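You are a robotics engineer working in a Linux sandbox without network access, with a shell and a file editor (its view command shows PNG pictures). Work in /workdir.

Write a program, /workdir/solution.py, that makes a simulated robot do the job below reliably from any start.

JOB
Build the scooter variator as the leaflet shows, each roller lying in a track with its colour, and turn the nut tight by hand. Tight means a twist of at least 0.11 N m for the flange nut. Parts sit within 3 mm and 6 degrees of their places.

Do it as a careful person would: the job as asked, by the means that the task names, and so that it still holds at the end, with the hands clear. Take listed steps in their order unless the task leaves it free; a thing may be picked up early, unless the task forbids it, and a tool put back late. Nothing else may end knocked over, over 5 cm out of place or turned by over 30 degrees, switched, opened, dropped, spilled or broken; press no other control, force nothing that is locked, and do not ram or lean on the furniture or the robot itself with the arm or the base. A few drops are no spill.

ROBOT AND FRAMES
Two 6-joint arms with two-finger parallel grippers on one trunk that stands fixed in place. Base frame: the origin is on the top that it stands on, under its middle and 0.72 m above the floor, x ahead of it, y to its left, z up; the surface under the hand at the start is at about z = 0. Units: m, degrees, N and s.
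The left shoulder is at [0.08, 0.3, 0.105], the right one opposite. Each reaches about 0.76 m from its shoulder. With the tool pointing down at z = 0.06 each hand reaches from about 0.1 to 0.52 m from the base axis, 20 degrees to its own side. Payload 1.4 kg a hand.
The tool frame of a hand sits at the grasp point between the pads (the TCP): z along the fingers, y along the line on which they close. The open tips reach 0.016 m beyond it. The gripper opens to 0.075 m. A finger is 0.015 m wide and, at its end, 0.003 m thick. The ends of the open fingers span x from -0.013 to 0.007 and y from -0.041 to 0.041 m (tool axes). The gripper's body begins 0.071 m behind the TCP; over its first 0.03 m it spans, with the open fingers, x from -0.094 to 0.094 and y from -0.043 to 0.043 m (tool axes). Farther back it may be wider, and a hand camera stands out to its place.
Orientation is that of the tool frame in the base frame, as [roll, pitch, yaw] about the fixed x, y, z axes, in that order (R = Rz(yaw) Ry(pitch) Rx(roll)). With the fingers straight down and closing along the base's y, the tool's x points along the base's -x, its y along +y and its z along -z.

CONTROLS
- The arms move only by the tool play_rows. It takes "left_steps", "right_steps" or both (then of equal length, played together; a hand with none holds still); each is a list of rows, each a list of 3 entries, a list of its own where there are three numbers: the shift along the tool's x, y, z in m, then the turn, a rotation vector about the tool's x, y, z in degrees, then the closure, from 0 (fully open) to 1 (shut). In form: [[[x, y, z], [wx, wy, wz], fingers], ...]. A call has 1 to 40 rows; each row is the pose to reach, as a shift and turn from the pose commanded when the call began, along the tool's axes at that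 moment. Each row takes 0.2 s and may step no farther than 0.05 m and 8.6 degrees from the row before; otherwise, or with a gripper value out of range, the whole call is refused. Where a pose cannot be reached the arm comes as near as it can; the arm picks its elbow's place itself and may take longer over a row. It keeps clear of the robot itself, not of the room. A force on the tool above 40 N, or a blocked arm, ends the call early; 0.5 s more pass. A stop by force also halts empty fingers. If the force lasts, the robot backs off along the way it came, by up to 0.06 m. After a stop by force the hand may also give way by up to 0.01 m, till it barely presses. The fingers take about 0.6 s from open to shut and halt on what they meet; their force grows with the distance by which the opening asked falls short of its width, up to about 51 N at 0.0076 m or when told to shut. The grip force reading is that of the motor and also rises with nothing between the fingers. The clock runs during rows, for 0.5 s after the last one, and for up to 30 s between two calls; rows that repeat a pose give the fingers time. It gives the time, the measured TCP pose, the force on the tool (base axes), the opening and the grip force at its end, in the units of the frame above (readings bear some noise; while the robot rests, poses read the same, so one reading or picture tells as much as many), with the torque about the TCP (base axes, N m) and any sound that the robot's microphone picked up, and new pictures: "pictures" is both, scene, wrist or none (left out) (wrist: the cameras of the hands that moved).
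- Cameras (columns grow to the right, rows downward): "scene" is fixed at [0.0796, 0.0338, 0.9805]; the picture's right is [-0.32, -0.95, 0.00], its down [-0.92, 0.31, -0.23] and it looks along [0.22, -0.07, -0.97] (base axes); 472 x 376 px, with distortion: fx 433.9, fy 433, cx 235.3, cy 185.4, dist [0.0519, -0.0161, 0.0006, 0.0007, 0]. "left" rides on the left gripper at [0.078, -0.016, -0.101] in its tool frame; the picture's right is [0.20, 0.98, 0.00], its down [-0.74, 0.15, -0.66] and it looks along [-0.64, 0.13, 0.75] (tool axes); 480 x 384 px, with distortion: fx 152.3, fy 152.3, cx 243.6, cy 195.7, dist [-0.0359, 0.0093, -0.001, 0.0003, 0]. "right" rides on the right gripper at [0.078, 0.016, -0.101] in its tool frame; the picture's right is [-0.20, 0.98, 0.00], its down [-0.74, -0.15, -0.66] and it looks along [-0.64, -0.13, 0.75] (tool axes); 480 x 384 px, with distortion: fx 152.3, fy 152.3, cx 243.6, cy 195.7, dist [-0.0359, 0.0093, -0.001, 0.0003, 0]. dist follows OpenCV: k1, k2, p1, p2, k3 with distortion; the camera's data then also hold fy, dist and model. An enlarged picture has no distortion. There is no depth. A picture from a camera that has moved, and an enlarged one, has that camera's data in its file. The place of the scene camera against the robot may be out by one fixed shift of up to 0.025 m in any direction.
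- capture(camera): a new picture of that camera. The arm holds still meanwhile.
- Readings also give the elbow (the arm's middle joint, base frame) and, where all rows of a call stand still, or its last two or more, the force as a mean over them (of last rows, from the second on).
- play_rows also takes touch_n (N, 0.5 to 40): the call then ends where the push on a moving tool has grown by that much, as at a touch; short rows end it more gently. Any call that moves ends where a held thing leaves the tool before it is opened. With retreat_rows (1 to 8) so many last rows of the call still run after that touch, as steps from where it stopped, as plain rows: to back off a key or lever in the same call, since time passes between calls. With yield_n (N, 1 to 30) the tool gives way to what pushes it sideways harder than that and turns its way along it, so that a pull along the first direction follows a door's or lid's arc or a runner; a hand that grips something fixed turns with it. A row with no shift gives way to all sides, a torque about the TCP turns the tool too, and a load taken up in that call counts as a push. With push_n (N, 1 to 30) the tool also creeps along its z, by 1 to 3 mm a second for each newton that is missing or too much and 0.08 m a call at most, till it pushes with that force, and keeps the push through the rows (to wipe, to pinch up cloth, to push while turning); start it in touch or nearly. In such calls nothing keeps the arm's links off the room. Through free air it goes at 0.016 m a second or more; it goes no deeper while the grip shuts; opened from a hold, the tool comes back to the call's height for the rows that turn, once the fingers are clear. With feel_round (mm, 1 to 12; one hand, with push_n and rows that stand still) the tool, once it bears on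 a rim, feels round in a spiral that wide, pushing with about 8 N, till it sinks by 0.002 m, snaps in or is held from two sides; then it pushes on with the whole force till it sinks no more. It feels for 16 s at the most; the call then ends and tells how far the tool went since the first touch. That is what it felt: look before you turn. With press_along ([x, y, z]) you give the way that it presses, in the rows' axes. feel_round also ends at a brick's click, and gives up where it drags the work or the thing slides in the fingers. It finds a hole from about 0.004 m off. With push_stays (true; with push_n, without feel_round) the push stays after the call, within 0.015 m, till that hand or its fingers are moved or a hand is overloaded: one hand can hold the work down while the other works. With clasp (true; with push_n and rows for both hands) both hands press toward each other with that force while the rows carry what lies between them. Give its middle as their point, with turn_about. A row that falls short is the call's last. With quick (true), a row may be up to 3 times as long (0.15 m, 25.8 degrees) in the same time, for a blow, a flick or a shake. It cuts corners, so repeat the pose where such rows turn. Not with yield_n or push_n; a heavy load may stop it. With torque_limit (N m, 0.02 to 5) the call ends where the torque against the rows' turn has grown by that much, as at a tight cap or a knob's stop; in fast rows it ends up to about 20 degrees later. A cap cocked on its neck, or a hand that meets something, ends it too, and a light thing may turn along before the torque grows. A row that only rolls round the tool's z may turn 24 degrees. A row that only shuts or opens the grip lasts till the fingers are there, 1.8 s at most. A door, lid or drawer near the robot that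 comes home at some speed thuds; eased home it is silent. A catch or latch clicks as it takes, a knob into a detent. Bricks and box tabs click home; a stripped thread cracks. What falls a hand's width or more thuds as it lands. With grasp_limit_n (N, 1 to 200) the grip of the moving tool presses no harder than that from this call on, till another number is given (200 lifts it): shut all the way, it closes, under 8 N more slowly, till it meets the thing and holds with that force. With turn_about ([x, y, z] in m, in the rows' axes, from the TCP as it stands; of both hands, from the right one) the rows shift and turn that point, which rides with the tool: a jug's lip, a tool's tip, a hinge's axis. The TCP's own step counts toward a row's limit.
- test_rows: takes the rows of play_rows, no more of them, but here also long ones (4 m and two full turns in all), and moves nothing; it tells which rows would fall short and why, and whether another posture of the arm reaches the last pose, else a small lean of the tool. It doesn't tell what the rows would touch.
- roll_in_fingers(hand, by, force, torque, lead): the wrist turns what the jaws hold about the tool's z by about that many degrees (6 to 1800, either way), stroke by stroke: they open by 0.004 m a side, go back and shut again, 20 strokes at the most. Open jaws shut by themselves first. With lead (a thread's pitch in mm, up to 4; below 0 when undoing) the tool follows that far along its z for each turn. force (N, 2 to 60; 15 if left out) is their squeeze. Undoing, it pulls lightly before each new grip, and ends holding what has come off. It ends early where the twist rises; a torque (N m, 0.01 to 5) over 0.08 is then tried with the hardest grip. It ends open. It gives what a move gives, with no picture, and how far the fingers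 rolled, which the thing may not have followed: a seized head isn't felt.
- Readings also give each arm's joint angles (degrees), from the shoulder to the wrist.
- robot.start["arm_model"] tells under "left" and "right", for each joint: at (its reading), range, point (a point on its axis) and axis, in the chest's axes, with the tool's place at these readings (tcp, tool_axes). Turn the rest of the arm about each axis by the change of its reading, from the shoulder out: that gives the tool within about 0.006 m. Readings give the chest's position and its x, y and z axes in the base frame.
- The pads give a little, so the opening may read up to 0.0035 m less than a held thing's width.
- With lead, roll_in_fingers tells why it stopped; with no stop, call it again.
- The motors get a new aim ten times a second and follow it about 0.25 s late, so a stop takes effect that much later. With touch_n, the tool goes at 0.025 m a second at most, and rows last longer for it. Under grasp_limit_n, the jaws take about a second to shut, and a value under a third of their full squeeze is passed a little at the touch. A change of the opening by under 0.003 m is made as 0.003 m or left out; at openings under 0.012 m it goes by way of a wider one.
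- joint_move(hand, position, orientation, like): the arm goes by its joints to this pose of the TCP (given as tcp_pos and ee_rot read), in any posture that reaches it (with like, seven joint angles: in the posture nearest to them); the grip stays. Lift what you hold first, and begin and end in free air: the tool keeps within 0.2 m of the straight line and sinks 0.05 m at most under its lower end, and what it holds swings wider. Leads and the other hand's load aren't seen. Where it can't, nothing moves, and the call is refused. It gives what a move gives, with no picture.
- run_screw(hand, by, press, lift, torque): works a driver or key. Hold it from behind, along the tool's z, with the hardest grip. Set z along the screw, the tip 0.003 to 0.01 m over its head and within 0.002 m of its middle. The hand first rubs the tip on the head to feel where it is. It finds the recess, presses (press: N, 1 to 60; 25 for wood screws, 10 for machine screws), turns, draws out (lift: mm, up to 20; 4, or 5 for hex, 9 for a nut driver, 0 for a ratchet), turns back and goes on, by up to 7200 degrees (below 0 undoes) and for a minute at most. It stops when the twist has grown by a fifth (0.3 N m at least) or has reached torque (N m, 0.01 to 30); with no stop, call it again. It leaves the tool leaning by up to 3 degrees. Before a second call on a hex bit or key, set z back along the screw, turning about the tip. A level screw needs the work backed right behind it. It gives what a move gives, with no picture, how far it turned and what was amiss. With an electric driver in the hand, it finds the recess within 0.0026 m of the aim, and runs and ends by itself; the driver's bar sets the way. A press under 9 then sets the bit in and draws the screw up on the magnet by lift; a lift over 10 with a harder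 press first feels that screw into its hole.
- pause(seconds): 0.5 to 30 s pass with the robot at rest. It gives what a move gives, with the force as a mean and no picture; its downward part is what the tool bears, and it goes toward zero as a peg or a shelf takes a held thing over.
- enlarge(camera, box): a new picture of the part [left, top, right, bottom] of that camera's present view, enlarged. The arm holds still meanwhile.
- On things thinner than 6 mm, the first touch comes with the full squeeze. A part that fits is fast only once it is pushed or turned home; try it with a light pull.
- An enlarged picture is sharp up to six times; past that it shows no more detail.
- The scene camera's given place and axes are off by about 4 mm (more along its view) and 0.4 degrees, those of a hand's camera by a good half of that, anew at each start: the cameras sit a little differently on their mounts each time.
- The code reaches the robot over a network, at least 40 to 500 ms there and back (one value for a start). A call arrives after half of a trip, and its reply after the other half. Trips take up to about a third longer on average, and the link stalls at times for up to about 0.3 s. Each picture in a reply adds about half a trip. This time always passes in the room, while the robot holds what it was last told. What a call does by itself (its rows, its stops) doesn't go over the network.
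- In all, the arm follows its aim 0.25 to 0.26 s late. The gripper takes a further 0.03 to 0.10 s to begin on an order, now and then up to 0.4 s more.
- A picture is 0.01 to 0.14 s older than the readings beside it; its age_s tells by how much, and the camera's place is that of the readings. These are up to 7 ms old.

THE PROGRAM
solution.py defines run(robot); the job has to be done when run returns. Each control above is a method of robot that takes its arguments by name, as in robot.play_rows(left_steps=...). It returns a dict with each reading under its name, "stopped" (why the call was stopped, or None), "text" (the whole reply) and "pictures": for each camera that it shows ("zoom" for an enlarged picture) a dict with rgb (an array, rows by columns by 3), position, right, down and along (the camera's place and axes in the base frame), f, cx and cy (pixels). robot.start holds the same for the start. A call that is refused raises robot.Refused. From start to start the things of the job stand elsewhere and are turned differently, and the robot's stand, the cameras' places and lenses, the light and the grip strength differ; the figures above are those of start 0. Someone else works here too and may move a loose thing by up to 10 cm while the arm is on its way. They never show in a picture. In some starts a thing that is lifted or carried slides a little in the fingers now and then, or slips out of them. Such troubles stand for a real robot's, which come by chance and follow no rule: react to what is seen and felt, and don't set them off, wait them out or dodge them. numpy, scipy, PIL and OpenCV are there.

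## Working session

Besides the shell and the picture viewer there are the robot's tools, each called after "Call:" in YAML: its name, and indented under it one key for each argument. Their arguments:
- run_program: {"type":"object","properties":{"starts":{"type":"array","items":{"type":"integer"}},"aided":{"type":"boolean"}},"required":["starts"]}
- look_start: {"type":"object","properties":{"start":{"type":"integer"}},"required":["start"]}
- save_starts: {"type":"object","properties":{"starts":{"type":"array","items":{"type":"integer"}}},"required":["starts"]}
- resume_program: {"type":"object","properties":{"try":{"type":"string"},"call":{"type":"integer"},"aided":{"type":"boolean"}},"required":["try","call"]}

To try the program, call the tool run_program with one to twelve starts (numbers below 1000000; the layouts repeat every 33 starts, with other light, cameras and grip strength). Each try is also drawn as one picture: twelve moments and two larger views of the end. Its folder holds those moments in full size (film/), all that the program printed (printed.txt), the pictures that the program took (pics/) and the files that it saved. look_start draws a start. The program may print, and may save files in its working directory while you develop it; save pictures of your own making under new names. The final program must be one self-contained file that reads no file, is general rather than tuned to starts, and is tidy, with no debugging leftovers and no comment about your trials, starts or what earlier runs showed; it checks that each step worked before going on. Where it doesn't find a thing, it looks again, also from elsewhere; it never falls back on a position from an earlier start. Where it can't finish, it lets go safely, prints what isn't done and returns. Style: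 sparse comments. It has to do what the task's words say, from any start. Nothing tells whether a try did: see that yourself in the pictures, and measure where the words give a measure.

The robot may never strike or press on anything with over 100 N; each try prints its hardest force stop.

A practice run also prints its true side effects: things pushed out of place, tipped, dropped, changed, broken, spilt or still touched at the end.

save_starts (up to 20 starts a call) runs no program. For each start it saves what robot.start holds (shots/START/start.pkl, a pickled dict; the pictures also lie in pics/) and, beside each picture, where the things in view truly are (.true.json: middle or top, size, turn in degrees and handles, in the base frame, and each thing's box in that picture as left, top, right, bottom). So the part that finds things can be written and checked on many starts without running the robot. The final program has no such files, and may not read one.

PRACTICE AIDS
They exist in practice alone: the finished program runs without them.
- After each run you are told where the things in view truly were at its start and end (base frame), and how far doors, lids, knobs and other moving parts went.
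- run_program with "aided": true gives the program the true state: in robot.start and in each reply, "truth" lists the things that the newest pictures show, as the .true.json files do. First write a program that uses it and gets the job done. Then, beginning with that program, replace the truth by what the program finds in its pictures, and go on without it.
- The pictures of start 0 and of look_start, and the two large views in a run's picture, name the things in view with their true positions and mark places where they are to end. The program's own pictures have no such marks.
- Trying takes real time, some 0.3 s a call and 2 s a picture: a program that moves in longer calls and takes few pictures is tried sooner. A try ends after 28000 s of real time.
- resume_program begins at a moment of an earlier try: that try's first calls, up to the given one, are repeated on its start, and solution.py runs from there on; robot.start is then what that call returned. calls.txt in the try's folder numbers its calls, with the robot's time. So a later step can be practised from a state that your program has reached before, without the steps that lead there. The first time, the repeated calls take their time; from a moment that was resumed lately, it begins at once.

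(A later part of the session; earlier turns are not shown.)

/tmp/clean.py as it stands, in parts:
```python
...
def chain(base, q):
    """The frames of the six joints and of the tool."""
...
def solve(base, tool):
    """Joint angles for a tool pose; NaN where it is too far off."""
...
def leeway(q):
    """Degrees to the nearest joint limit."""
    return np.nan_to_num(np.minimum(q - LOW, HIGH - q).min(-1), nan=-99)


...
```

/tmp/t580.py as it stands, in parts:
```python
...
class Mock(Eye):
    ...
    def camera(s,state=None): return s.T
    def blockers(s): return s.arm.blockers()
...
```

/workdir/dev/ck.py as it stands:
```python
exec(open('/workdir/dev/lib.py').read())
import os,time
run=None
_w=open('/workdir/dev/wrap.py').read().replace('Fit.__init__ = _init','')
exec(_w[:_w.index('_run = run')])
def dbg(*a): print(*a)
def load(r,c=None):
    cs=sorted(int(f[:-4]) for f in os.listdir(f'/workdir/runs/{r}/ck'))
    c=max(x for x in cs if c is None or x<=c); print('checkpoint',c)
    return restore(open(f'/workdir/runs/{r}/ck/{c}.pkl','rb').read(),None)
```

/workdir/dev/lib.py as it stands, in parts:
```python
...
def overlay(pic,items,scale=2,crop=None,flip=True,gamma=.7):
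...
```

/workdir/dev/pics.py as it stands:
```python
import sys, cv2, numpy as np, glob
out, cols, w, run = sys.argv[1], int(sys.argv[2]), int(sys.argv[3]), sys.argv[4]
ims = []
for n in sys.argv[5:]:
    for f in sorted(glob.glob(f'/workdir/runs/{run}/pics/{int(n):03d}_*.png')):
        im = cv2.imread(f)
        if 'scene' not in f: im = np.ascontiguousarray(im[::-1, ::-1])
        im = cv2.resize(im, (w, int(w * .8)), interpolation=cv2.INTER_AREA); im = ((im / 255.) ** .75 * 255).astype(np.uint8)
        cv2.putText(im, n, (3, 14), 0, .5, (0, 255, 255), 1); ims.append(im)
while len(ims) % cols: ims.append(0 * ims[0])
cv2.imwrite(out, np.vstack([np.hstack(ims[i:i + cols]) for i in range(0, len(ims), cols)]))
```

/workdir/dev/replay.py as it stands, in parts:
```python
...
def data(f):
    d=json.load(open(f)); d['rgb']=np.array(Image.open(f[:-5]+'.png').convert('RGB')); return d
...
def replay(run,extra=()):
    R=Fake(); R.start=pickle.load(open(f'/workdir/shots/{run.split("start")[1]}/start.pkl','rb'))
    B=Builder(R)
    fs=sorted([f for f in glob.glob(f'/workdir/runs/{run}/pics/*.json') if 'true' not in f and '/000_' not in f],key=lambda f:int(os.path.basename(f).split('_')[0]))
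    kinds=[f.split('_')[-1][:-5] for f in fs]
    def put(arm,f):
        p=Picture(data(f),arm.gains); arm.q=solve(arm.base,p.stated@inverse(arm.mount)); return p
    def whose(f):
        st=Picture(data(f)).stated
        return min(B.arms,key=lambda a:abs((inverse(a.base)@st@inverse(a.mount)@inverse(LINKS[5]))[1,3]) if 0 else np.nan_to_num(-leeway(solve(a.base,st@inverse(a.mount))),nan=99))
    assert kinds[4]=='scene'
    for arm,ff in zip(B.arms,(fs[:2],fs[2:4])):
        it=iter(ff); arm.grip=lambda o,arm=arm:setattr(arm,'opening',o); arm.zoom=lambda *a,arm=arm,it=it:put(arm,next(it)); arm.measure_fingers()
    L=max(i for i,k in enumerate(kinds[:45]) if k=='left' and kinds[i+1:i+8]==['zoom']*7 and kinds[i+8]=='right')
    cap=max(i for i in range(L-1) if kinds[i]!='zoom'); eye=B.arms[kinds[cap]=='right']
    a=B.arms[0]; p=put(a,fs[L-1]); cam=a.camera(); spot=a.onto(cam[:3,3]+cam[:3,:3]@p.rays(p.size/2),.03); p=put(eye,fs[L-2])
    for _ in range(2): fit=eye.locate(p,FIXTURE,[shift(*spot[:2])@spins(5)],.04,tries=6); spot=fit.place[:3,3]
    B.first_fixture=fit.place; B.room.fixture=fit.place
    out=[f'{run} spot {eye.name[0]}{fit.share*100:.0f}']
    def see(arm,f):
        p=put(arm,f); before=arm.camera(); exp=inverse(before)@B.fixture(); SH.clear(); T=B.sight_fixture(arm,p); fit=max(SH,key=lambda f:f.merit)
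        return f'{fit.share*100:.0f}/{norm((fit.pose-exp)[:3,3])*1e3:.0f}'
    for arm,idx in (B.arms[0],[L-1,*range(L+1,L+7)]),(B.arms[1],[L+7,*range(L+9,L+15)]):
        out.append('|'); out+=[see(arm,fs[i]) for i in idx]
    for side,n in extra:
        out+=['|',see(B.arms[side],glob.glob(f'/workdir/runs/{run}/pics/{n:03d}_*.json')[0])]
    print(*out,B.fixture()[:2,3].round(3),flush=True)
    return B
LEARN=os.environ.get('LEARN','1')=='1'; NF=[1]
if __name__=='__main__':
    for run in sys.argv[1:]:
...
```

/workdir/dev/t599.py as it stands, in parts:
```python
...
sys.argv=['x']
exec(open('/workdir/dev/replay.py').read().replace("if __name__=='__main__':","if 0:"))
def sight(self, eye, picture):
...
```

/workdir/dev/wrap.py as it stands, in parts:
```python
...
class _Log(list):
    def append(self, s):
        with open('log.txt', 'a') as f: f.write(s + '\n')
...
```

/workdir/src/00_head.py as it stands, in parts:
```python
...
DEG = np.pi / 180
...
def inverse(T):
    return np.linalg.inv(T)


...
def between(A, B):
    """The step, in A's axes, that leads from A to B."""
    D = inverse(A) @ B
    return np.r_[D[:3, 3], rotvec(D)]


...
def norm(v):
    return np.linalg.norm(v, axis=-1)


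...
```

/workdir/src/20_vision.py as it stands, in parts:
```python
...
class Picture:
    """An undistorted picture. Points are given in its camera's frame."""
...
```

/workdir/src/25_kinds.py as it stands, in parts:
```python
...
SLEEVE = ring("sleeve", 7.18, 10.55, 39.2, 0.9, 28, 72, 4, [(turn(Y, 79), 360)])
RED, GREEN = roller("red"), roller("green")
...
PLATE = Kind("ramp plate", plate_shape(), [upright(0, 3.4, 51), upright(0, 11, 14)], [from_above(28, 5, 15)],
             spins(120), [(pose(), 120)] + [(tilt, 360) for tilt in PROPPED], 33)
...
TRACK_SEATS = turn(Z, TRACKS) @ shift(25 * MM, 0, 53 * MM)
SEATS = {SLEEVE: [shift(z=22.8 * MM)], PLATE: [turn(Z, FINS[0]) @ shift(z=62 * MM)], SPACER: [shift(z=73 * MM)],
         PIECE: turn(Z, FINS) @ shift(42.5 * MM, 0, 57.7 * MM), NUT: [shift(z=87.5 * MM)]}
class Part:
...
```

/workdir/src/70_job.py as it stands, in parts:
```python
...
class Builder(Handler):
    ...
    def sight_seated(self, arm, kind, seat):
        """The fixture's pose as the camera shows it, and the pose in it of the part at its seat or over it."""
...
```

View /workdir/view/z.png

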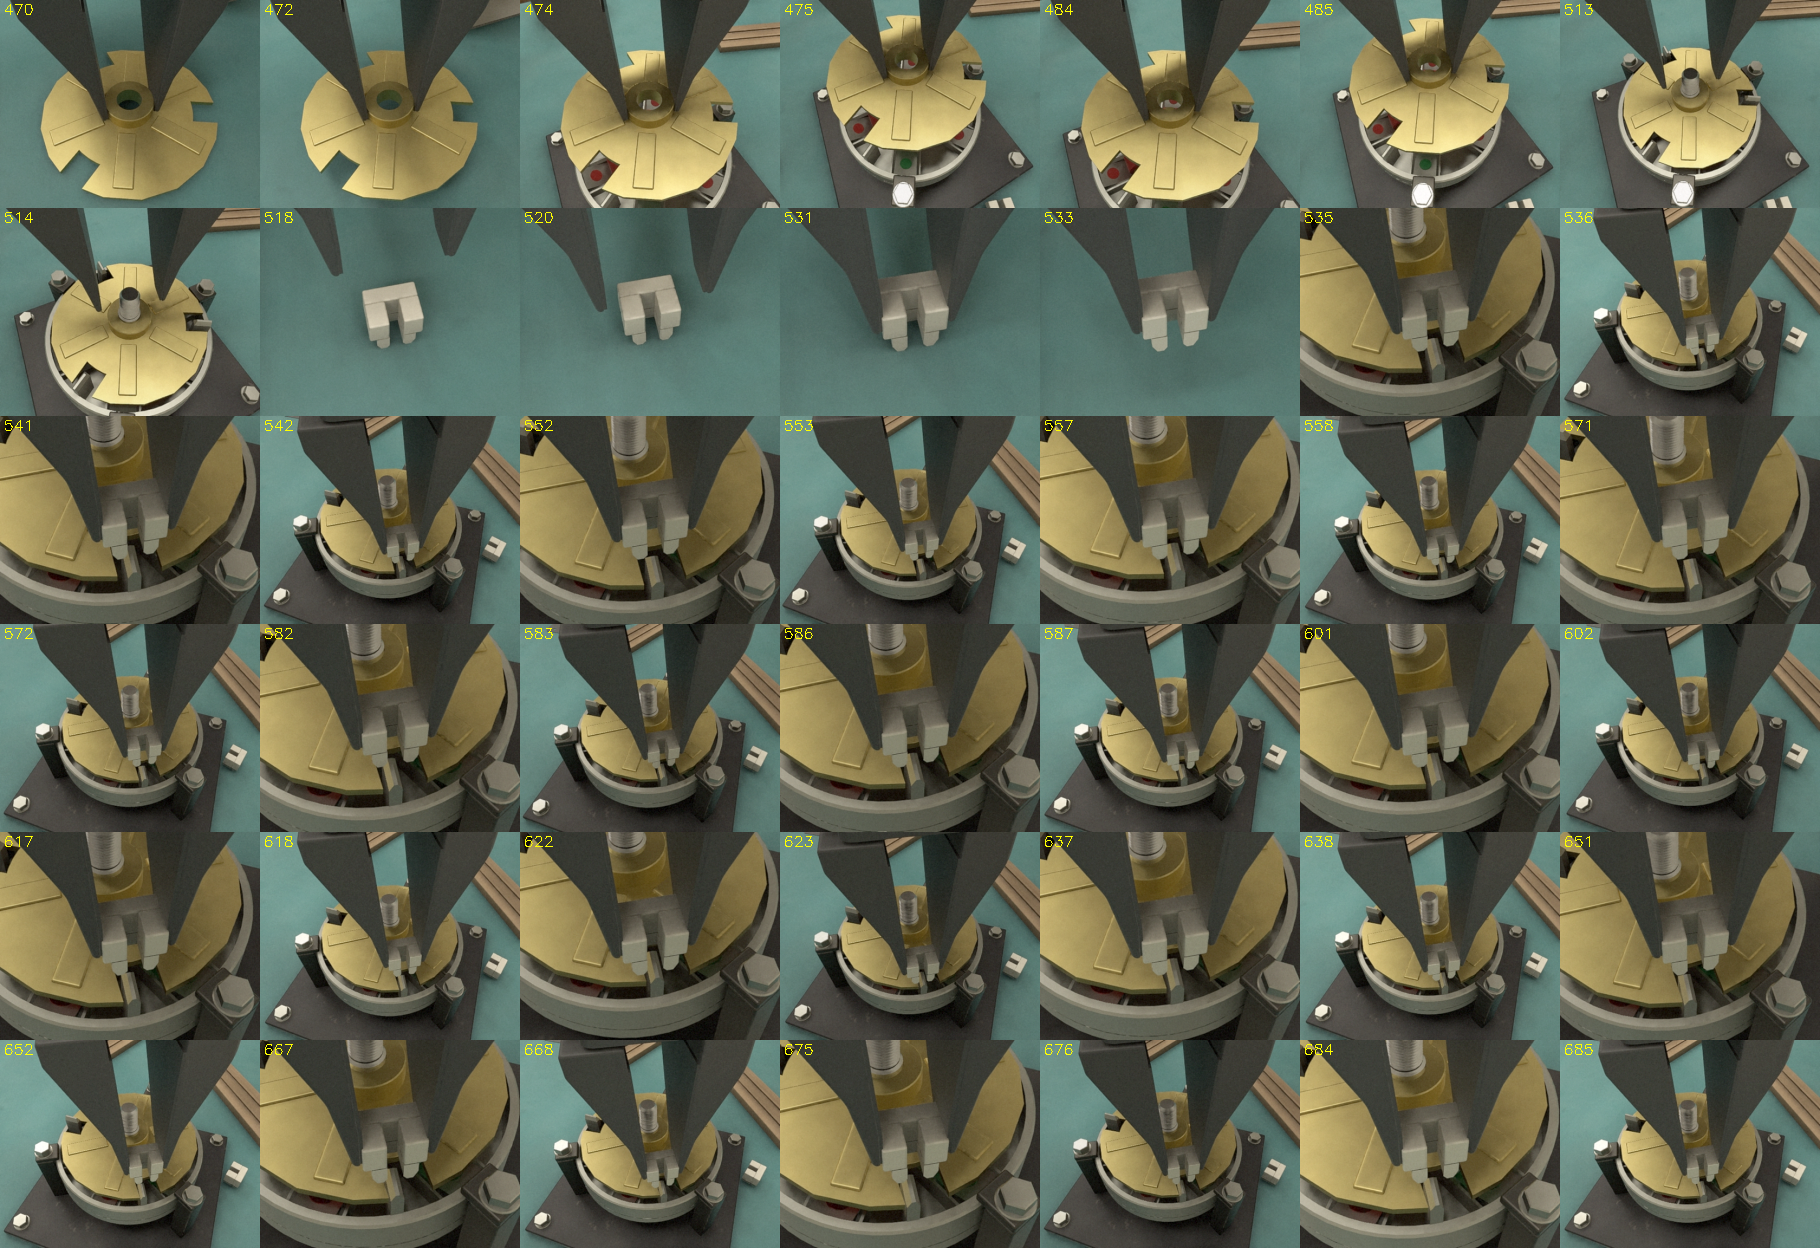

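```bash
cd /workdir && python dev/pics.py view/z.png 3 600 076_start619 484 485 513 514 536 535; sed -n '400,445p' runs/076_start619/calls.txt | tr '\n' ';'
```

```text
400 565.2 s play_rows;401 566.3 s play_rows;402 567.3 s play_rows;403 567.6 s enlarge;404 568.3 s enlarge;405 570.0 s play_rows;406 571.0 s play_rows;407 572.0 s play_rows;408 573.0 s play_rows;409 574.0 s play_rows;410 575.3 s play_rows;411 576.5 s play_rows;412 576.8 s enlarge;413 577.8 s enlarge;414 579.6 s play_rows;415 583.4 s play_rows;416 583.7 s enlarge;417 589.0 s play_rows;418 589.4 s enlarge;419 594.2 s play_rows;420 595.3 s play_rows;421 596.3 s play_rows;422 597.3 s play_rows;423 598.4 s play_rows;424 599.4 s play_rows;425 601.1 s play_rows;426 602.4 s play_rows;427 602.7 s enlarge;428 605.1 s play_rows;429 605.4 s enlarge;430 610.9 s play_rows;431 611.3 s enlarge;432 612.1 s enlarge;433 613.9 s play_rows;434 614.9 s play_rows;435 615.9 s play_rows;436 616.9 s play_rows;437 618.0 s play_rows;438 619.0 s play_rows;439 620.1 s play_rows;440 620.4 s enlarge;441 621.3 s enlarge;442 622.8 s play_rows;443 623.8 s play_rows;444 624.9 s play_rows;445 625.9 s play_rows;
```

View /workdir/view/z.png

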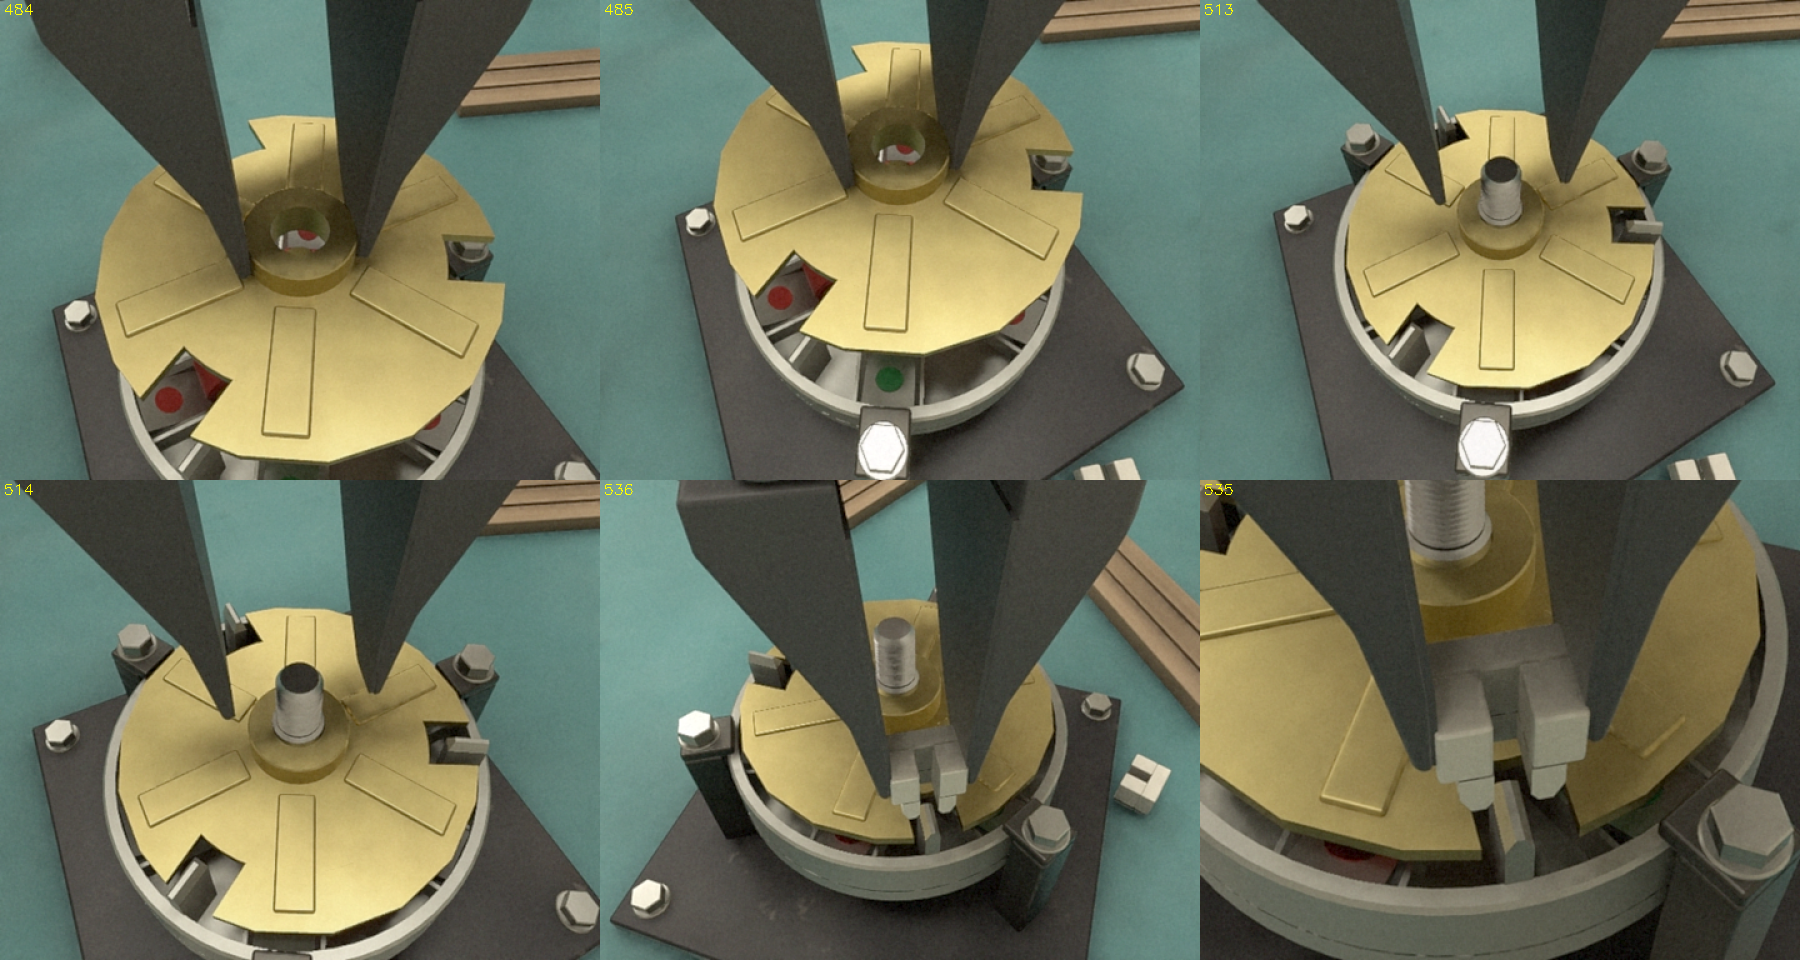

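```bash
cd /workdir && cat mk.sh dev/wrap.py && grep -n "def plate_shape" -A22 src/15_models.py && grep -n "def piece_shape" -A14 src/15_models.py && grep -n "FINS" src/15_models.py
```

```text
#!/bin/bash
cd /workdir; cat src/*.py dev/wrap.py "$@" > solution.py; python -c "import ast;ast.parse(open('/workdir/solution.py').read())"


# ======== development only
import pickle, time, os
np.set_printoptions(precision=2, suppress=True, linewidth=170)
_Fit = Fit.__init__
FITS = []
def _overlay(pic, shape, T, bl, label):
    if isinstance(pic, View): pic, T, bl = pic.picture, pic.seen @ T, pic.blockers
    P, N = pic.outline(shape, T, bl)
    im = ((pic.rgb / 255).clip(0, 1) ** .7 * 255).astype(np.uint8)
    if len(P):
        uv = pic.project(apply(T, P)); _, o, w = pic.match(shape, T, bl, 1.5)
        for p, oo, ww in zip(uv, o, w):
            cv2.circle(im, tuple(np.round(p * 16).astype(int)), 9, (255, 255, 0) if ww > .1 and abs(oo) < 1 else (255, 0, 255), -1, cv2.LINE_AA, 4)
    im = np.ascontiguousarray(im[::-1, ::-1]); cv2.putText(im, label, (3, 14), 0, .5, (255, 255, 255), 1)
    return im
def _init(self, pictures, shape, start, prior, covariance, blockers=(), reach=6):
    _Fit(self, pictures, shape, start, prior, covariance, blockers, reach)
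    name = next((k.name for k in STOCK if k.shape is shape), 'fixture' if shape is FIXTURE else 'other')
    self.n = len(FITS); FITS.append(name)
    os.makedirs('fits', exist_ok=True)
    cv2.imwrite(f'fits/{self.n:03d}.jpg', _overlay(pictures[0], shape, self.pose, blockers, f'{self.n} {name} {self.share:.2f} {self.count}')[..., ::-1])
    LOG.append(f'fit {self.n} {name} share {self.share:.2f} n {self.count} moved {between(prior, self.pose) * np.r_[[1e3] * 3, [1 / DEG] * 3]}')
Fit.__init__ = _init
class _Log(list):
    def append(self, s):
        with open('log.txt', 'a') as f: f.write(s + '\n')
LOG = _Log()
def dbg(*a): LOG.append(' '.join(str(x) for x in a))
def mmdeg(s): return np.asarray(s) * np.r_[[1e3] * 3, [1 / DEG] * 3]
NCALL = [0]
class _P(pickle.Pickler):
    def persistent_id(self, o):
        if isinstance(o, _Robot): return 'robot'
        if isinstance(o, Kind): return o.name
        if isinstance(o, (Chart, Picture)) and getattr(o, 'keep', 0) == 0 and isinstance(o, Chart): return 'none'
    def reducer_override(self, o):
        if type(o).__name__ in globals() and type(o) is globals()[type(o).__name__] and hasattr(o, '__dict__') and not isinstance(o, (type, Rotation)):
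            d = {k: v for k, v in o.__dict__.items() if k not in ('wide', 'channels', 'rgb', 'slopes')}
            return dict, ({'__cls': type(o).__name__},), None, None, iter(d.items())
        return NotImplemented
def restore(blob, robot):
    import io
    class U(pickle.Unpickler):
        def persistent_load(self, n): return robot if n == 'robot' else None if n == 'none' else next(k for k in STOCK if k.name == n)
    memo = {}
    def back(o):
        if isinstance(o, dict) and '__cls' in o:
            if id(o) not in memo:
                memo[id(o)] = n = object.__new__(globals()[o['__cls']]); n.__dict__.update({k: back(v) for k, v in o.items() if k != '__cls'})
            return memo[id(o)]
        if isinstance(o, (list, tuple)):
            if id(o) not in memo: memo[id(o)] = type(o)(back(v) for v in o)
            return memo[id(o)]
        return o
    raw = U(io.BytesIO(blob)).load()
    return back(raw)
def checkpoint(builder):
    os.makedirs('ck', exist_ok=True)
    with open(f'ck/{NCALL[0]}.pkl', 'wb') as f: _P(f).dump(builder)
    dbg('CHECK calls', NCALL[0], 'built', len(builder.room.built), 'cpu', round(time.process_time()))
class _Robot:
    def __init__(self, robot): self._r = robot; self.start = robot.start; self.Refused = robot.Refused
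    def __getattr__(self, name):
        f = getattr(self._r, name)
        def call(**k):
            r = f(**k); NCALL[0] += 1
            if r.get('stopped') or 'sound' in str(list(r)) or name == 'roll_in_fingers': dbg('CALL', NCALL[0], name, r.get('stopped'), '|', r['text'][:200 + 900 * (name == 'roll_in_fingers')].replace('\n', ' '), [(a, b) for a, b in r.items() if 'sound' in a])
            return r
        return call
_run = run
def run(robot):
    try: _run(_Robot(robot))
    except Exception as e:
        import traceback; dbg(traceback.format_exc()); print('FAILED', repr(e)); robot.pause(seconds=3); robot.capture(camera='scene')
112:def plate_shape():
113-    """It has a notch at +x."""
114-    s = Shape(2)
115-    for radius, z in (13.63, 11.15), (7.03, 11.15), (14, 3.15):
116-        s.ring(radius, z)
117-    s.tube(7.03, 13.63, 3, 11.15)
118-    s.tube(7.03, 36.5, 0, 3.1)
119-    a = np.linspace(7.86, 112.14, 7) * DEG
120-    rim = np.c_[50.65 * np.cos(a), 50.65 * np.sin(a), 0 * a + 3.15]
121-    for notch in 0, 120, 240:
122-        s.frame = turn(Z, notch)
123-        s.line(rim[0] * [1, -1, 1], (36.55, -6.92, 3.15), (37.15, 0, 3.15), (36.55, 6.92, 3.15), *rim)
124-        s.hull(rim, rim * [1, 1, 0], [(12, 7, 3.1), (0, 14, 3.1)])
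125-        for rib in 30, 90:
126-            s.frame = turn(Z, notch + rib)
127-            s.loop(rectangle(16.8, 45.45, 4.4, 3.4))
128-    return s
129-
130-
131-def piece_shape():
132-    """Its slot opens toward +x."""
133-    def outline(back, front, half, slot, z):
134-        corners = [(back, half), (front, half), (front, slot), (-1.57, slot)]
131:def piece_shape():
132-    """Its slot opens toward +x."""
133-    def outline(back, front, half, slot, z):
134-        corners = [(back, half), (front, half), (front, slot), (-1.57, slot)]
135-        return np.array([(x, -y, z) for x, y in corners] + [(x, y, z) for x, y in corners[::-1]])
136-
137-    s = Shape(1)
138-    top, chin = outline(-7, 7, 9.03, 2.46, 17), outline(-7, 7, 9.03, 2.46, 7.5)
139-    neck, knee = outline(-5.43, 7, 6.75, 2.46, 7.5), outline(-5.43, 7, 6.75, 2.46, 3.3)
140-    foot = outline(-4.1, 7, 5.15, 3.7, 0)
141-    s.loop(top)
142-    for level in chin, foot:
143-        s.line(*level[5:], *level[:3])
144-    for i in 0, 1, 2, 5, 6, 7:
145-        s.line(top[i], chin[i])
4:FINS = 60 + 120 * np.arange(3)
41:    for a in FINS:
60:    for a in FINS:
```

Call:
save_starts:
  starts: [619,620,621,622,623,624,625,626,627,628,630,631,606,607,608,609,610,611,612,614]

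```text
shots/619: start.pkl, pics/000_scene.true.json, pics/000_right.true.json, pics/000_left.true.json
shots/620: start.pkl, pics/000_scene.true.json, pics/000_right.true.json, pics/000_left.true.json
shots/621: start.pkl, pics/000_scene.true.json, pics/000_right.true.json, pics/000_left.true.json
shots/622: start.pkl, pics/000_scene.true.json, pics/000_right.true.json, pics/000_left.true.json
shots/623: start.pkl, pics/000_scene.true.json, pics/000_right.true.json, pics/000_left.true.json
shots/624: start.pkl, pics/000_scene.true.json, pics/000_right.true.json, pics/000_left.true.json
shots/625: start.pkl, pics/000_scene.true.json, pics/000_right.true.json, pics/000_left.true.json
shots/626: start.pkl, pics/000_scene.true.json, pics/000_right.true.json, pics/000_left.true.json
shots/627: start.pkl, pics/000_scene.true.json, pics/000_right.true.json, pics/000_left.true.json
shots/628: start.pkl, pics/000_scene.true.json, pics/000_right.true.json, pics/000_left.true.json
shots/630: start.pkl, pics/000_scene.true.json, pics/000_right.true.json, pics/000_left.true.json
shots/631: start.pkl, pics/000_scene.true.json, pics/000_right.true.json, pics/000_left.true.json
shots/606: start.pkl, pics/000_scene.true.json, pics/000_right.true.json, pics/000_left.true.json
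shots/607: start.pkl, pics/000_scene.true.json, pics/000_right.true.json, pics/000_left.true.json
shots/608: start.pkl, pics/000_scene.true.json, pics/000_right.true.json, pics/000_left.true.json
shots/609: start.pkl, pics/000_scene.true.json, pics/000_right.true.json, pics/000_left.true.json
shots/610: start.pkl, pics/000_scene.true.json, pics/000_right.true.json, pics/000_left.true.json
shots/611: start.pkl, pics/000_scene.true.json, pics/000_right.true.json, pics/000_left.true.json
shots/612: start.pkl, pics/000_scene.true.json, pics/000_right.true.json, pics/000_left.true.json
shots/614: start.pkl, pics/000_scene.true.json, pics/000_right.true.json, pics/000_left.true.json
```

```bash
cd /workdir && sed -n 1,75p src/15_models.py; sed -n 131,152p src/15_models.py; grep -h "seated ramp" runs/0[5-7]*/log.txt 2>/dev/null | awk '{print}' | tail -100 | cut -c1-110
```

```text
# ---------------------------------------------------------------- models, sizes in mm

TRACKS = 30 + 60 * np.arange(6)
FINS = 60 + 120 * np.arange(3)
BASE_TOP, RIB_TOP, PLATE_TOP, SHAFT_TOP = np.array([6, 52.2, 65.4, 95.1]) * MM


def fixture_shape():
    """The pulley half, clamped on its base plate around the shaft."""
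    s = Shape(2)

    def bolt(x, y, top):
        s.frame = shift(x * MM, y * MM)
        s.loop(polygon(5.45, 6, top))
        s.ring(6.38, top - 5.35)
        s.hull(polygon(5.45, 6, top), polygon(5.45, 6, top - 5.35))

    for radius, z in (52.43, 58.04), (56, 57.2), (56, 36.9), (11.54, 50.2), (14.97, 49.55), (4.75, 95.1):
        s.ring(radius, z)
    for sizes in [(52.43, 56, 37, 57.2), (0, 56, 37, 42.5), (11.54, 15, 42, 49.7),
                  (0, 7, 42, 74), (0, 5.9, 74, 94), (0, 4.7, 90, 95.1)]:
        s.tube(*sizes)
    s.barrel(6.96, 53, 73)
    s.barrel(5.96, 77, 92)
    s.loop(rectangle(-80, 80, 80, 6))
    s.hull(rectangle(-80, 80, 80, 6), rectangle(-80, 80, 80, 0))
    for x, y, _ in rectangle(-69.06, 69.06, 69.06, 0):
        bolt(x, y, 13)
    for a in TRACKS:
        s.frame = turn(Z, a)
        s.line((27.05, -7.58, 43.2), (27.05, 7.58, 43.2))
        s.line((44, -7.58, 51), (52.08, -7.58, 54.7), (52.08, 7.58, 54.7), (44, 7.58, 51))
        s.hull(rectangle(27.05, 52.08, 7.58, 43.2), rectangle(52, 52.08, 7.58, 54.7))
        for side in -1, 1:
            s.line((20, side * 9.14, 52.2), (50, side * 9.14, 52.2))
            s.line((20, side * 10.3, 52.1), (50, side * 10.3, 52.1))
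            section = (8, 42), (8, 49.7), (9.14, 52.2), (10.3, 52.1), (10.3, 42)
            s.hull([(r, side * y, z) for r in (18, 51) for y, z in section])
        s.frame = s.frame @ shift(44 * MM, 0, 51 * MM) @ turn(Y, -24.7)
        s.ring(4.06, 0)
    for a in FINS:
        s.frame = turn(Z, a)
        inner, outer = 42.03, 52.63
        for y in -2, 2:
            s.line((inner, y, 51), (inner, y, 67.05), (outer, y, 67.05), (outer, y, 51))
            s.line((inner, y, 67.05), (inner, 0.34 * y, 70.2), (outer, 0.34 * y, 70.2), (outer, y, 67.05))
        s.hull(rectangle(inner, outer, 2, 42), rectangle(inner, outer, 2, 67.05), rectangle(inner, outer, 0.68, 70.2))
        s.frame = turn(Z, a + 30)
        s.loop(rectangle(53.2, 69.1, 6.6, 61.75))
        s.hull(rectangle(53.2, 69.1, 6.6, 61.75), rectangle(53.2, 69.1, 6.6, 58))
        s.hull(rectangle(59, 69.1, 7, 58), rectangle(59, 69.1, 7, 6))
        bolt(*apply(s.frame, [63.1, 0, 0])[:2], 67.8)
    return s


def fixture_solids():
    solids = [Solid(pose(), 0, 6, half=(80, 80)), Solid(pose(), 0, 52.2, 56), Solid(pose(), 0, 58, 56, wall=3.6),
              Solid(pose(), 0, 74, 7), Solid(pose(), 0, 95.1, 6)]
    solids += [Solid(shift(*corner * MM), 0, 13, 6.4) for corner in rectangle(-69, 69, 69, 0)]
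    for a in FINS:
        post = turn(Z, a + 30) @ shift(62 * MM)
        solids += [Solid(turn(Z, a) @ shift(47.3 * MM), 0, 70.2, half=(5.3, 2)),
                   Solid(post, 0, 62, half=(8.5, 7)), Solid(post, 0, 68, 7)]
    return solids


def finger_corners(side, opening):
    """Front and back edges of a finger, inside and outside, from the tip up: 4 x 4 points in mm."""
    levels = [(16, -4, 0, 3.1), (6, -14.5, 0.15, 4.9), (-10.45, -29, 1, 7.95), (-40, -57, 2.7, 19.9)]
    points = [[(6.5, inner, z), (6.5, outer, z), (back, inner + 2.5, z), (back, inner, z)]
              for z, back, inner, outer in levels]
    return (np.array(points) + Y * opening / MM / 2) * [1, side, 1]


def finger_shape(opening):
def piece_shape():
    """Its slot opens toward +x."""
    def outline(back, front, half, slot, z):
        corners = [(back, half), (front, half), (front, slot), (-1.57, slot)]
        return np.array([(x, -y, z) for x, y in corners] + [(x, y, z) for x, y in corners[::-1]])

    s = Shape(1)
    top, chin = outline(-7, 7, 9.03, 2.46, 17), outline(-7, 7, 9.03, 2.46, 7.5)
    neck, knee = outline(-5.43, 7, 6.75, 2.46, 7.5), outline(-5.43, 7, 6.75, 2.46, 3.3)
    foot = outline(-4.1, 7, 5.15, 3.7, 0)
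    s.loop(top)
    for level in chin, foot:
        s.line(*level[5:], *level[:3])
    for i in 0, 1, 2, 5, 6, 7:
        s.line(top[i], chin[i])
        s.line(neck[i], knee[i], foot[i])
    for block in [0, 1, 2, 3], [4, 5, 6, 7], [0, 3, 4, 7]:
        s.hull(top[block], chin[block])
        s.hull(neck[block], knee[block], foot[block])
    return s


seated ramp plate 0.93 415 [ 0.22 -0.26 -0.54 -0.32 -0.28  0.15] [ 0.33  0.06 61.46] tilt 0.4
seated ramp plate 0.89 357 [-0.13  0.09 -0.41  0.16  0.14 -0.38] [-0.14 -0.07 61.59] tilt 0.2
seated ramp plate 0.86 344 [ 0.01 -0.03 -0.35 -0.37  0.12 -0.09] [ 0.04 -0.01 61.65] tilt 0.4
seated ramp plate 0.85 342 [-0.06  0.19 -0.3  -0.03 -0.21 -0.19] [-0.19  0.04 61.7 ] tilt 0.2
seated ramp plate 0.87 351 [-0.04  0.22 -0.43 -0.11  0.09 -0.43] [-0.21  0.07 61.57] tilt 0.1
seated ramp plate 0.87 343 [ 0.15  0.   -0.3  -0.2  -0.01  0.3 ] [ 0.07  0.13 61.7 ] tilt 0.2
seated ramp plate 0.88 353 [-0.03 -0.08 -0.32  0.05 -0.13 -1.79] [ 0.05 -0.07 61.68] tilt 0.1
seated ramp plate 0.86 343 [-0.22 -0.12 -0.19 -0.03 -0.19  0.44] [-0.01 -0.25 61.81] tilt 0.2
seated ramp plate 0.92 367 [ 0.07  0.05 -0.52  0.11  0.29 -0.39] [-0.    0.09 61.48] tilt 0.3
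seated ramp plate 0.82 332 [-0.12  0.15 -0.33  0.04  0.09 -0.56] [-0.19 -0.03 61.67] tilt 0.1
seated ramp plate 0.83 331 [ 0.01  0.29 -0.49  0.2  -0.25 -0.09] [-0.25  0.15 61.51] tilt 0.3
seated ramp plate 0.88 355 [-0.87  0.21 -1.78 -0.12 -0.04  0.31] [-0.62 -0.65 60.22] tilt 0.1
seated ramp plate 0.88 345 [-0.15  0.01 -1.32 -0.01 -0.3   0.04] [-0.08 -0.13 60.68] tilt 0.3
seated ramp plate 0.9 359 [-0.02  0.03 -0.54  0.14 -0.26  0.12] [-0.04 -0.   61.46] tilt 0.3
seated ramp plate 0.72 294 [ 0.23 -0.03 -0.2   0.07 -0.08  0.41] [ 0.14  0.18 61.8 ] tilt 0.1
seated ramp plate 0.83 339 [-0.1   0.1  -0.27 -0.04 -0.04  0.06] [-0.14 -0.03 61.73] tilt 0.1
seated ramp plate 0.9 359 [ 0.02  0.13 -0.56  0.13  0.14 -0.37] [-0.11  0.08 61.44] tilt 0.2
seated ramp plate 0.83 333 [-0.27 -0.07 -0.43 -0.09 -0.16 -0.61] [-0.08 -0.27 61.57] tilt 0.2
seated ramp plate 0.86 337 [-0.15  0.06 -0.43 -0.1  -0.05 -0.14] [-0.13 -0.1  61.57] tilt 0.1
seated ramp plate 0.89 360 [-0.01  0.11 -0.31  0.35  0.09  0.36] [-0.11  0.05 61.69] tilt 0.4
seated ramp plate 0.82 333 [ 0.01 -0.12 -0.35  0.07 -0.33  0.03] [ 0.11 -0.05 61.65] tilt 0.3
seated ramp plate 0.79 320 [-0.1   0.03 -0.19 -0.11  0.18 -0.28] [-0.07 -0.07 61.81] tilt 0.2
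seated ramp plate 0.3 131 [ 0.41  2.14 -0.43  2.4   1.44 -0.15] [-1.65  1.42 61.57] tilt 2.8
seated ramp plate 0.24 109 [-0.23 -0.35 -1.5   1.13  1.52  0.63] [ 0.19 -0.37 60.5 ] tilt 1.9
seated ramp plate 0.27 124 [ 1.34  0.14  2.62  0.65 -3.16  0.63] [ 0.55  1.23 64.62] tilt 3.2
seated ramp plate 0.3 134 [ 0.78  1.87 -0.85  2.29  2.07 -0.72] [-1.23  1.61 61.15] tilt 3.1
seated ramp plate 0.29 128 [-0.99 -0.71 -1.49 -1.76  1.97 60.35] [ 0.11 -1.21 60.51] tilt 2.5
seated ramp plate 0.23 96 [-0.16  0.2  -2.54 -0.4   1.36 28.82] [-0.26 -0.04 59.46] tilt 1.4
seated ramp plate 0.3 132 [ 0.5   2.   -0.8   2.18  1.72 -0.42] [-1.48  1.43 61.2 ] tilt 2.8
seated ramp plate 0.27 123 [-0.65 -1.07  2.33 -2.39  1.34 -0.86] [ 0.6  -1.09 64.33] tilt 2.7
seated ramp plate 0.27 125 [ 1.2   0.05  2.42  0.47 -3.    0.81] [ 0.56  1.06 64.42] tilt 3.0
seated ramp plate 0.29 126 [ 0.65  1.99 -0.7   2.23  1.88 -0.58] [-1.39  1.56 61.3 ] tilt 2.9
seated ramp plate 0.29 127 [-1.5  -1.37 -1.43 -0.86  1.42 91.27] [ 0.44 -1.99 60.57] tilt 1.5
seated ramp plate 0.27 122 [ 1.49  0.21  2.59  0.61 -3.08  0.69] [ 0.56  1.39 64.59] tilt 3.1
seated ramp plate 0.29 126 [ 0.67  1.75 -0.74  2.41  1.85 -0.56] [-1.18  1.46 61.26] tilt 3.0
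seated ramp plate 0.26 119 [-0.41 -0.78  1.68 -2.43  0.98 -0.81] [ 0.47 -0.75 63.68] tilt 2.6
seated ramp plate 0.28 128 [ 1.42  0.18  2.59  0.48 -3.08  0.83] [ 0.56  1.32 64.59] tilt 3.1
seated ramp plate 0.29 129 [ 0.44  2.13 -0.62  2.17  1.43 -0.21] [-1.62  1.45 61.38] tilt 2.6
seated ramp plate 0.29 127 [-0.95 -1.34 -1.13 -0.56  2.38 70.27] [ 0.69 -1.49 60.87] tilt 2.3
seated ramp plate 0.28 128 [ 1.28  0.07  2.69  0.59 -3.04  0.79] [ 0.58  1.14 64.69] tilt 3.1
seated ramp plate 0.3 134 [ 0.66  1.84 -0.82  2.29  1.86 -0.49] [-1.27  1.49 61.18] tilt 2.9
seated ramp plate 0.27 121 [-0.69 -1.04  2.49 -2.51  1.35 -0.75] [ 0.56 -1.12 64.49] tilt 2.8
seated ramp plate 0.28 121 [ 1.81 -0.31 -1.26 -0.65 -2.4  99.9 ] [ 1.18  1.41 60.74] tilt 2.2
seated ramp plate 0.3 133 [ 0.62  1.97 -0.55  2.43  1.67 -0.3 ] [-1.4   1.53 61.45] tilt 3.0
seated ramp plate 0.27 117 [-0.77 -0.67 -2.   -0.64  2.04 70.34] [ 0.2 -1.  60. ] tilt 2.0
seated ramp plate 0.29 131 [ 1.94 -0.06 -0.96  0.56 -1.97 -0.49] [ 1.02  1.65 61.04] tilt 2.0
seated ramp plate 0.3 134 [ 0.32  2.13 -0.55  2.39  1.07  0.05] [-1.68  1.34 61.45] tilt 2.6
seated ramp plate 0.27 123 [-0.99 -1.05 -1.14 -2.47  1.06  0.36] [ 0.41 -1.38 60.86] tilt 2.7
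seated ramp plate 0.27 123 [ 1.86 -0.05 -1.17  0.6  -1.94 -0.52] [ 0.97  1.59 60.83] tilt 2.0
seated ramp plate 0.32 139 [ 0.74  1.86 -0.91  2.11  1.94 -0.48] [-1.24  1.57 61.09] tilt 2.9
seated ramp plate 0.26 115 [-0.19 -0.42 -1.42  1.45  2.03  0.64] [ 0.27 -0.37 60.58] tilt 2.5
seated ramp plate 0.28 126 [ 1.44  0.04  2.66  0.69 -3.17  0.51] [ 0.68  1.26 64.66] tilt 3.2
seated ramp plate 0.29 125 [ 0.42  1.88 -0.88  2.24  1.82 -0.55] [-1.42  1.31 61.12] tilt 2.9
seated ramp plate 0.29 124 [-1.38 -1.38 -1.42 -0.61  1.5  91.25] [ 0.51 -1.88 60.58] tilt 1.5
seated ramp plate 0.28 126 [ 1.41  0.05  2.65  0.7  -3.08  0.62] [ 0.67  1.25 64.65] tilt 3.2
seated ramp plate 0.3 131 [ 0.61  1.83 -0.63  2.4   1.96 -0.48] [-1.28  1.44 61.37] tilt 3.1
seated ramp plate 0.27 120 [-0.75 -1.33 -1.08 -1.82  1.99  0.32] [ 0.78 -1.32 60.92] tilt 2.7
seated ramp plate 0.3 133 [ 1.71  0.1  -1.26  0.52 -1.95 -0.52] [ 0.77  1.53 60.74] tilt 2.0
seated ramp plate 0.81 330 [ 0.06 -0.03 -0.31 -0.06 -0.04  0.26] [ 0.06  0.03 61.69] tilt 0.1
seated ramp plate 0.83 333 [-0.17 -0.05 -0.43 -0.4   0.06 -0.16] [-0.04 -0.17 61.57] tilt 0.4
seated ramp plate 0.86 343 [-0.18  0.11 -0.37  0.01  0.07  0.07] [-0.18 -0.1  61.63] tilt 0.1
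seated ramp plate 0.89 389 [-0.06 -0.25 -0.35 -0.16 -0.18  0.13] [ 0.19 -0.18 61.65] tilt 0.2
seated ramp plate 0.81 322 [-0.    0.27 -0.2   0.05 -0.04  0.08] [-0.24  0.13 61.8 ] tilt 0.1
seated ramp plate 0.87 352 [ 0.04  0.08 -0.33 -0.25  0.09 -0.21] [-0.05  0.08 61.67] tilt 0.3
seated ramp plate 0.9 364 [ 0.    0.04 -0.4   0.06 -0.06  0.04] [-0.03  0.02 61.6 ] tilt 0.1
```

```bash
cd /workdir && cat > dev/t619.py <<'E'
import sys
sys.argv=['x']
src=open('/workdir/dev/replay.py').read().replace("if __name__=='__main__':","if 0:")
exec(src)
run='076_start619'
B=replay(run)
def dbg(*a): print(*a)
def mmdeg(s): return np.asarray(s) * np.r_[[1e3] * 3, [1 / DEG] * 3]
def pic(arm,n):
    f=glob.glob(f'/workdir/runs/{run}/pics/{n:03d}_*.json'); f=[x for x in f if 'true' not in x][0]
    p=Picture(data(f),arm.gains); arm.q=solve(arm.base,p.stated@inverse(arm.mount)); return p
def arm_of(n):
    best=[]
    for a in B.arms:
        p=pic(a,n); best.append(np.nan_to_num(norm(between(chain(a.base,a.q)[-1]@a.mount,p.stated)),nan=9)+ (leeway(a.q)<0))
    return best
B.room.built=[Part(SLEEVE,SEATS[SLEEVE][0])]+[Part(RED,s) for s in TRACK_SEATS]
pickle.dump((B.calibration.state,B.calibration.covariance,B.first_fixture),open('/tmp/b619.pkl','wb'))
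ims=[]
def seated(side,ns,kind,seat,opening):
    arm=B.arms[side]; it=iter(ns); pic(arm,ns[0]); arm.opening=opening
    got=[]
    def z(*a): got.append(pic(arm,next(it))); return got[-1]
    arm.zoom=z
    try:
        fx,T=B.sight_seated(arm,kind,seat); seen=inverse(arm.camera())@fx
        ims.append(overlay(got[-1],[(kind.shape,seen@T,arm.blockers())],2))
    except Setback as e: print(e)
for n in 513,536: print(n,arm_of(n))
for side in 0,1:
    seated(side,[513,514],PLATE,SEATS[PLATE][0],.033)
E
python dev/t619.py
```

```text
076_start619 spot r61 | 70/33 77/6 74/1 69/4 37/1 79/3 62/1 | 80/33 76/9 75/1 74/2 78/2 67/2 77/1 [ 0.29 -0.01]
513 [np.float64(1.0000000000000009), np.float64(3.062916387090405e-16)]
536 [np.float64(1.0000000000000009), np.float64(3.2341129109054387e-16)]
the fixture can't be made out
seated ramp plate 0.88 347 [ 0.07  0.24 -0.27  0.07 -0.26  2.35] [-0.17  0.18 61.73] tilt 0.3
```

```bash
cd /workdir && L=$(ls runs/076_start619/pics | grep png | cut -d_ -f1 | sort -n | awk '$1+0>=877 && $1+0<=1075' | tr '\n' ' '); echo $L; python dev/pics.py view/z.png 6 300 076_start619 $(echo $L | tr ' ' '\n' | head -36)
```

```text
877 878 881 882 907 908 912 913 917 918 920 921 924 925 927 928 929 930 931 932 936 937 938 939 940 941 945 946 947 948 949 950 951 952 954 955 960 961 963 964 968 969 975 977 987 989 991 992 1004 1005 1009 1010 1020 1021 1034 1035 1047 1048 1061 1062 1065 1066
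```

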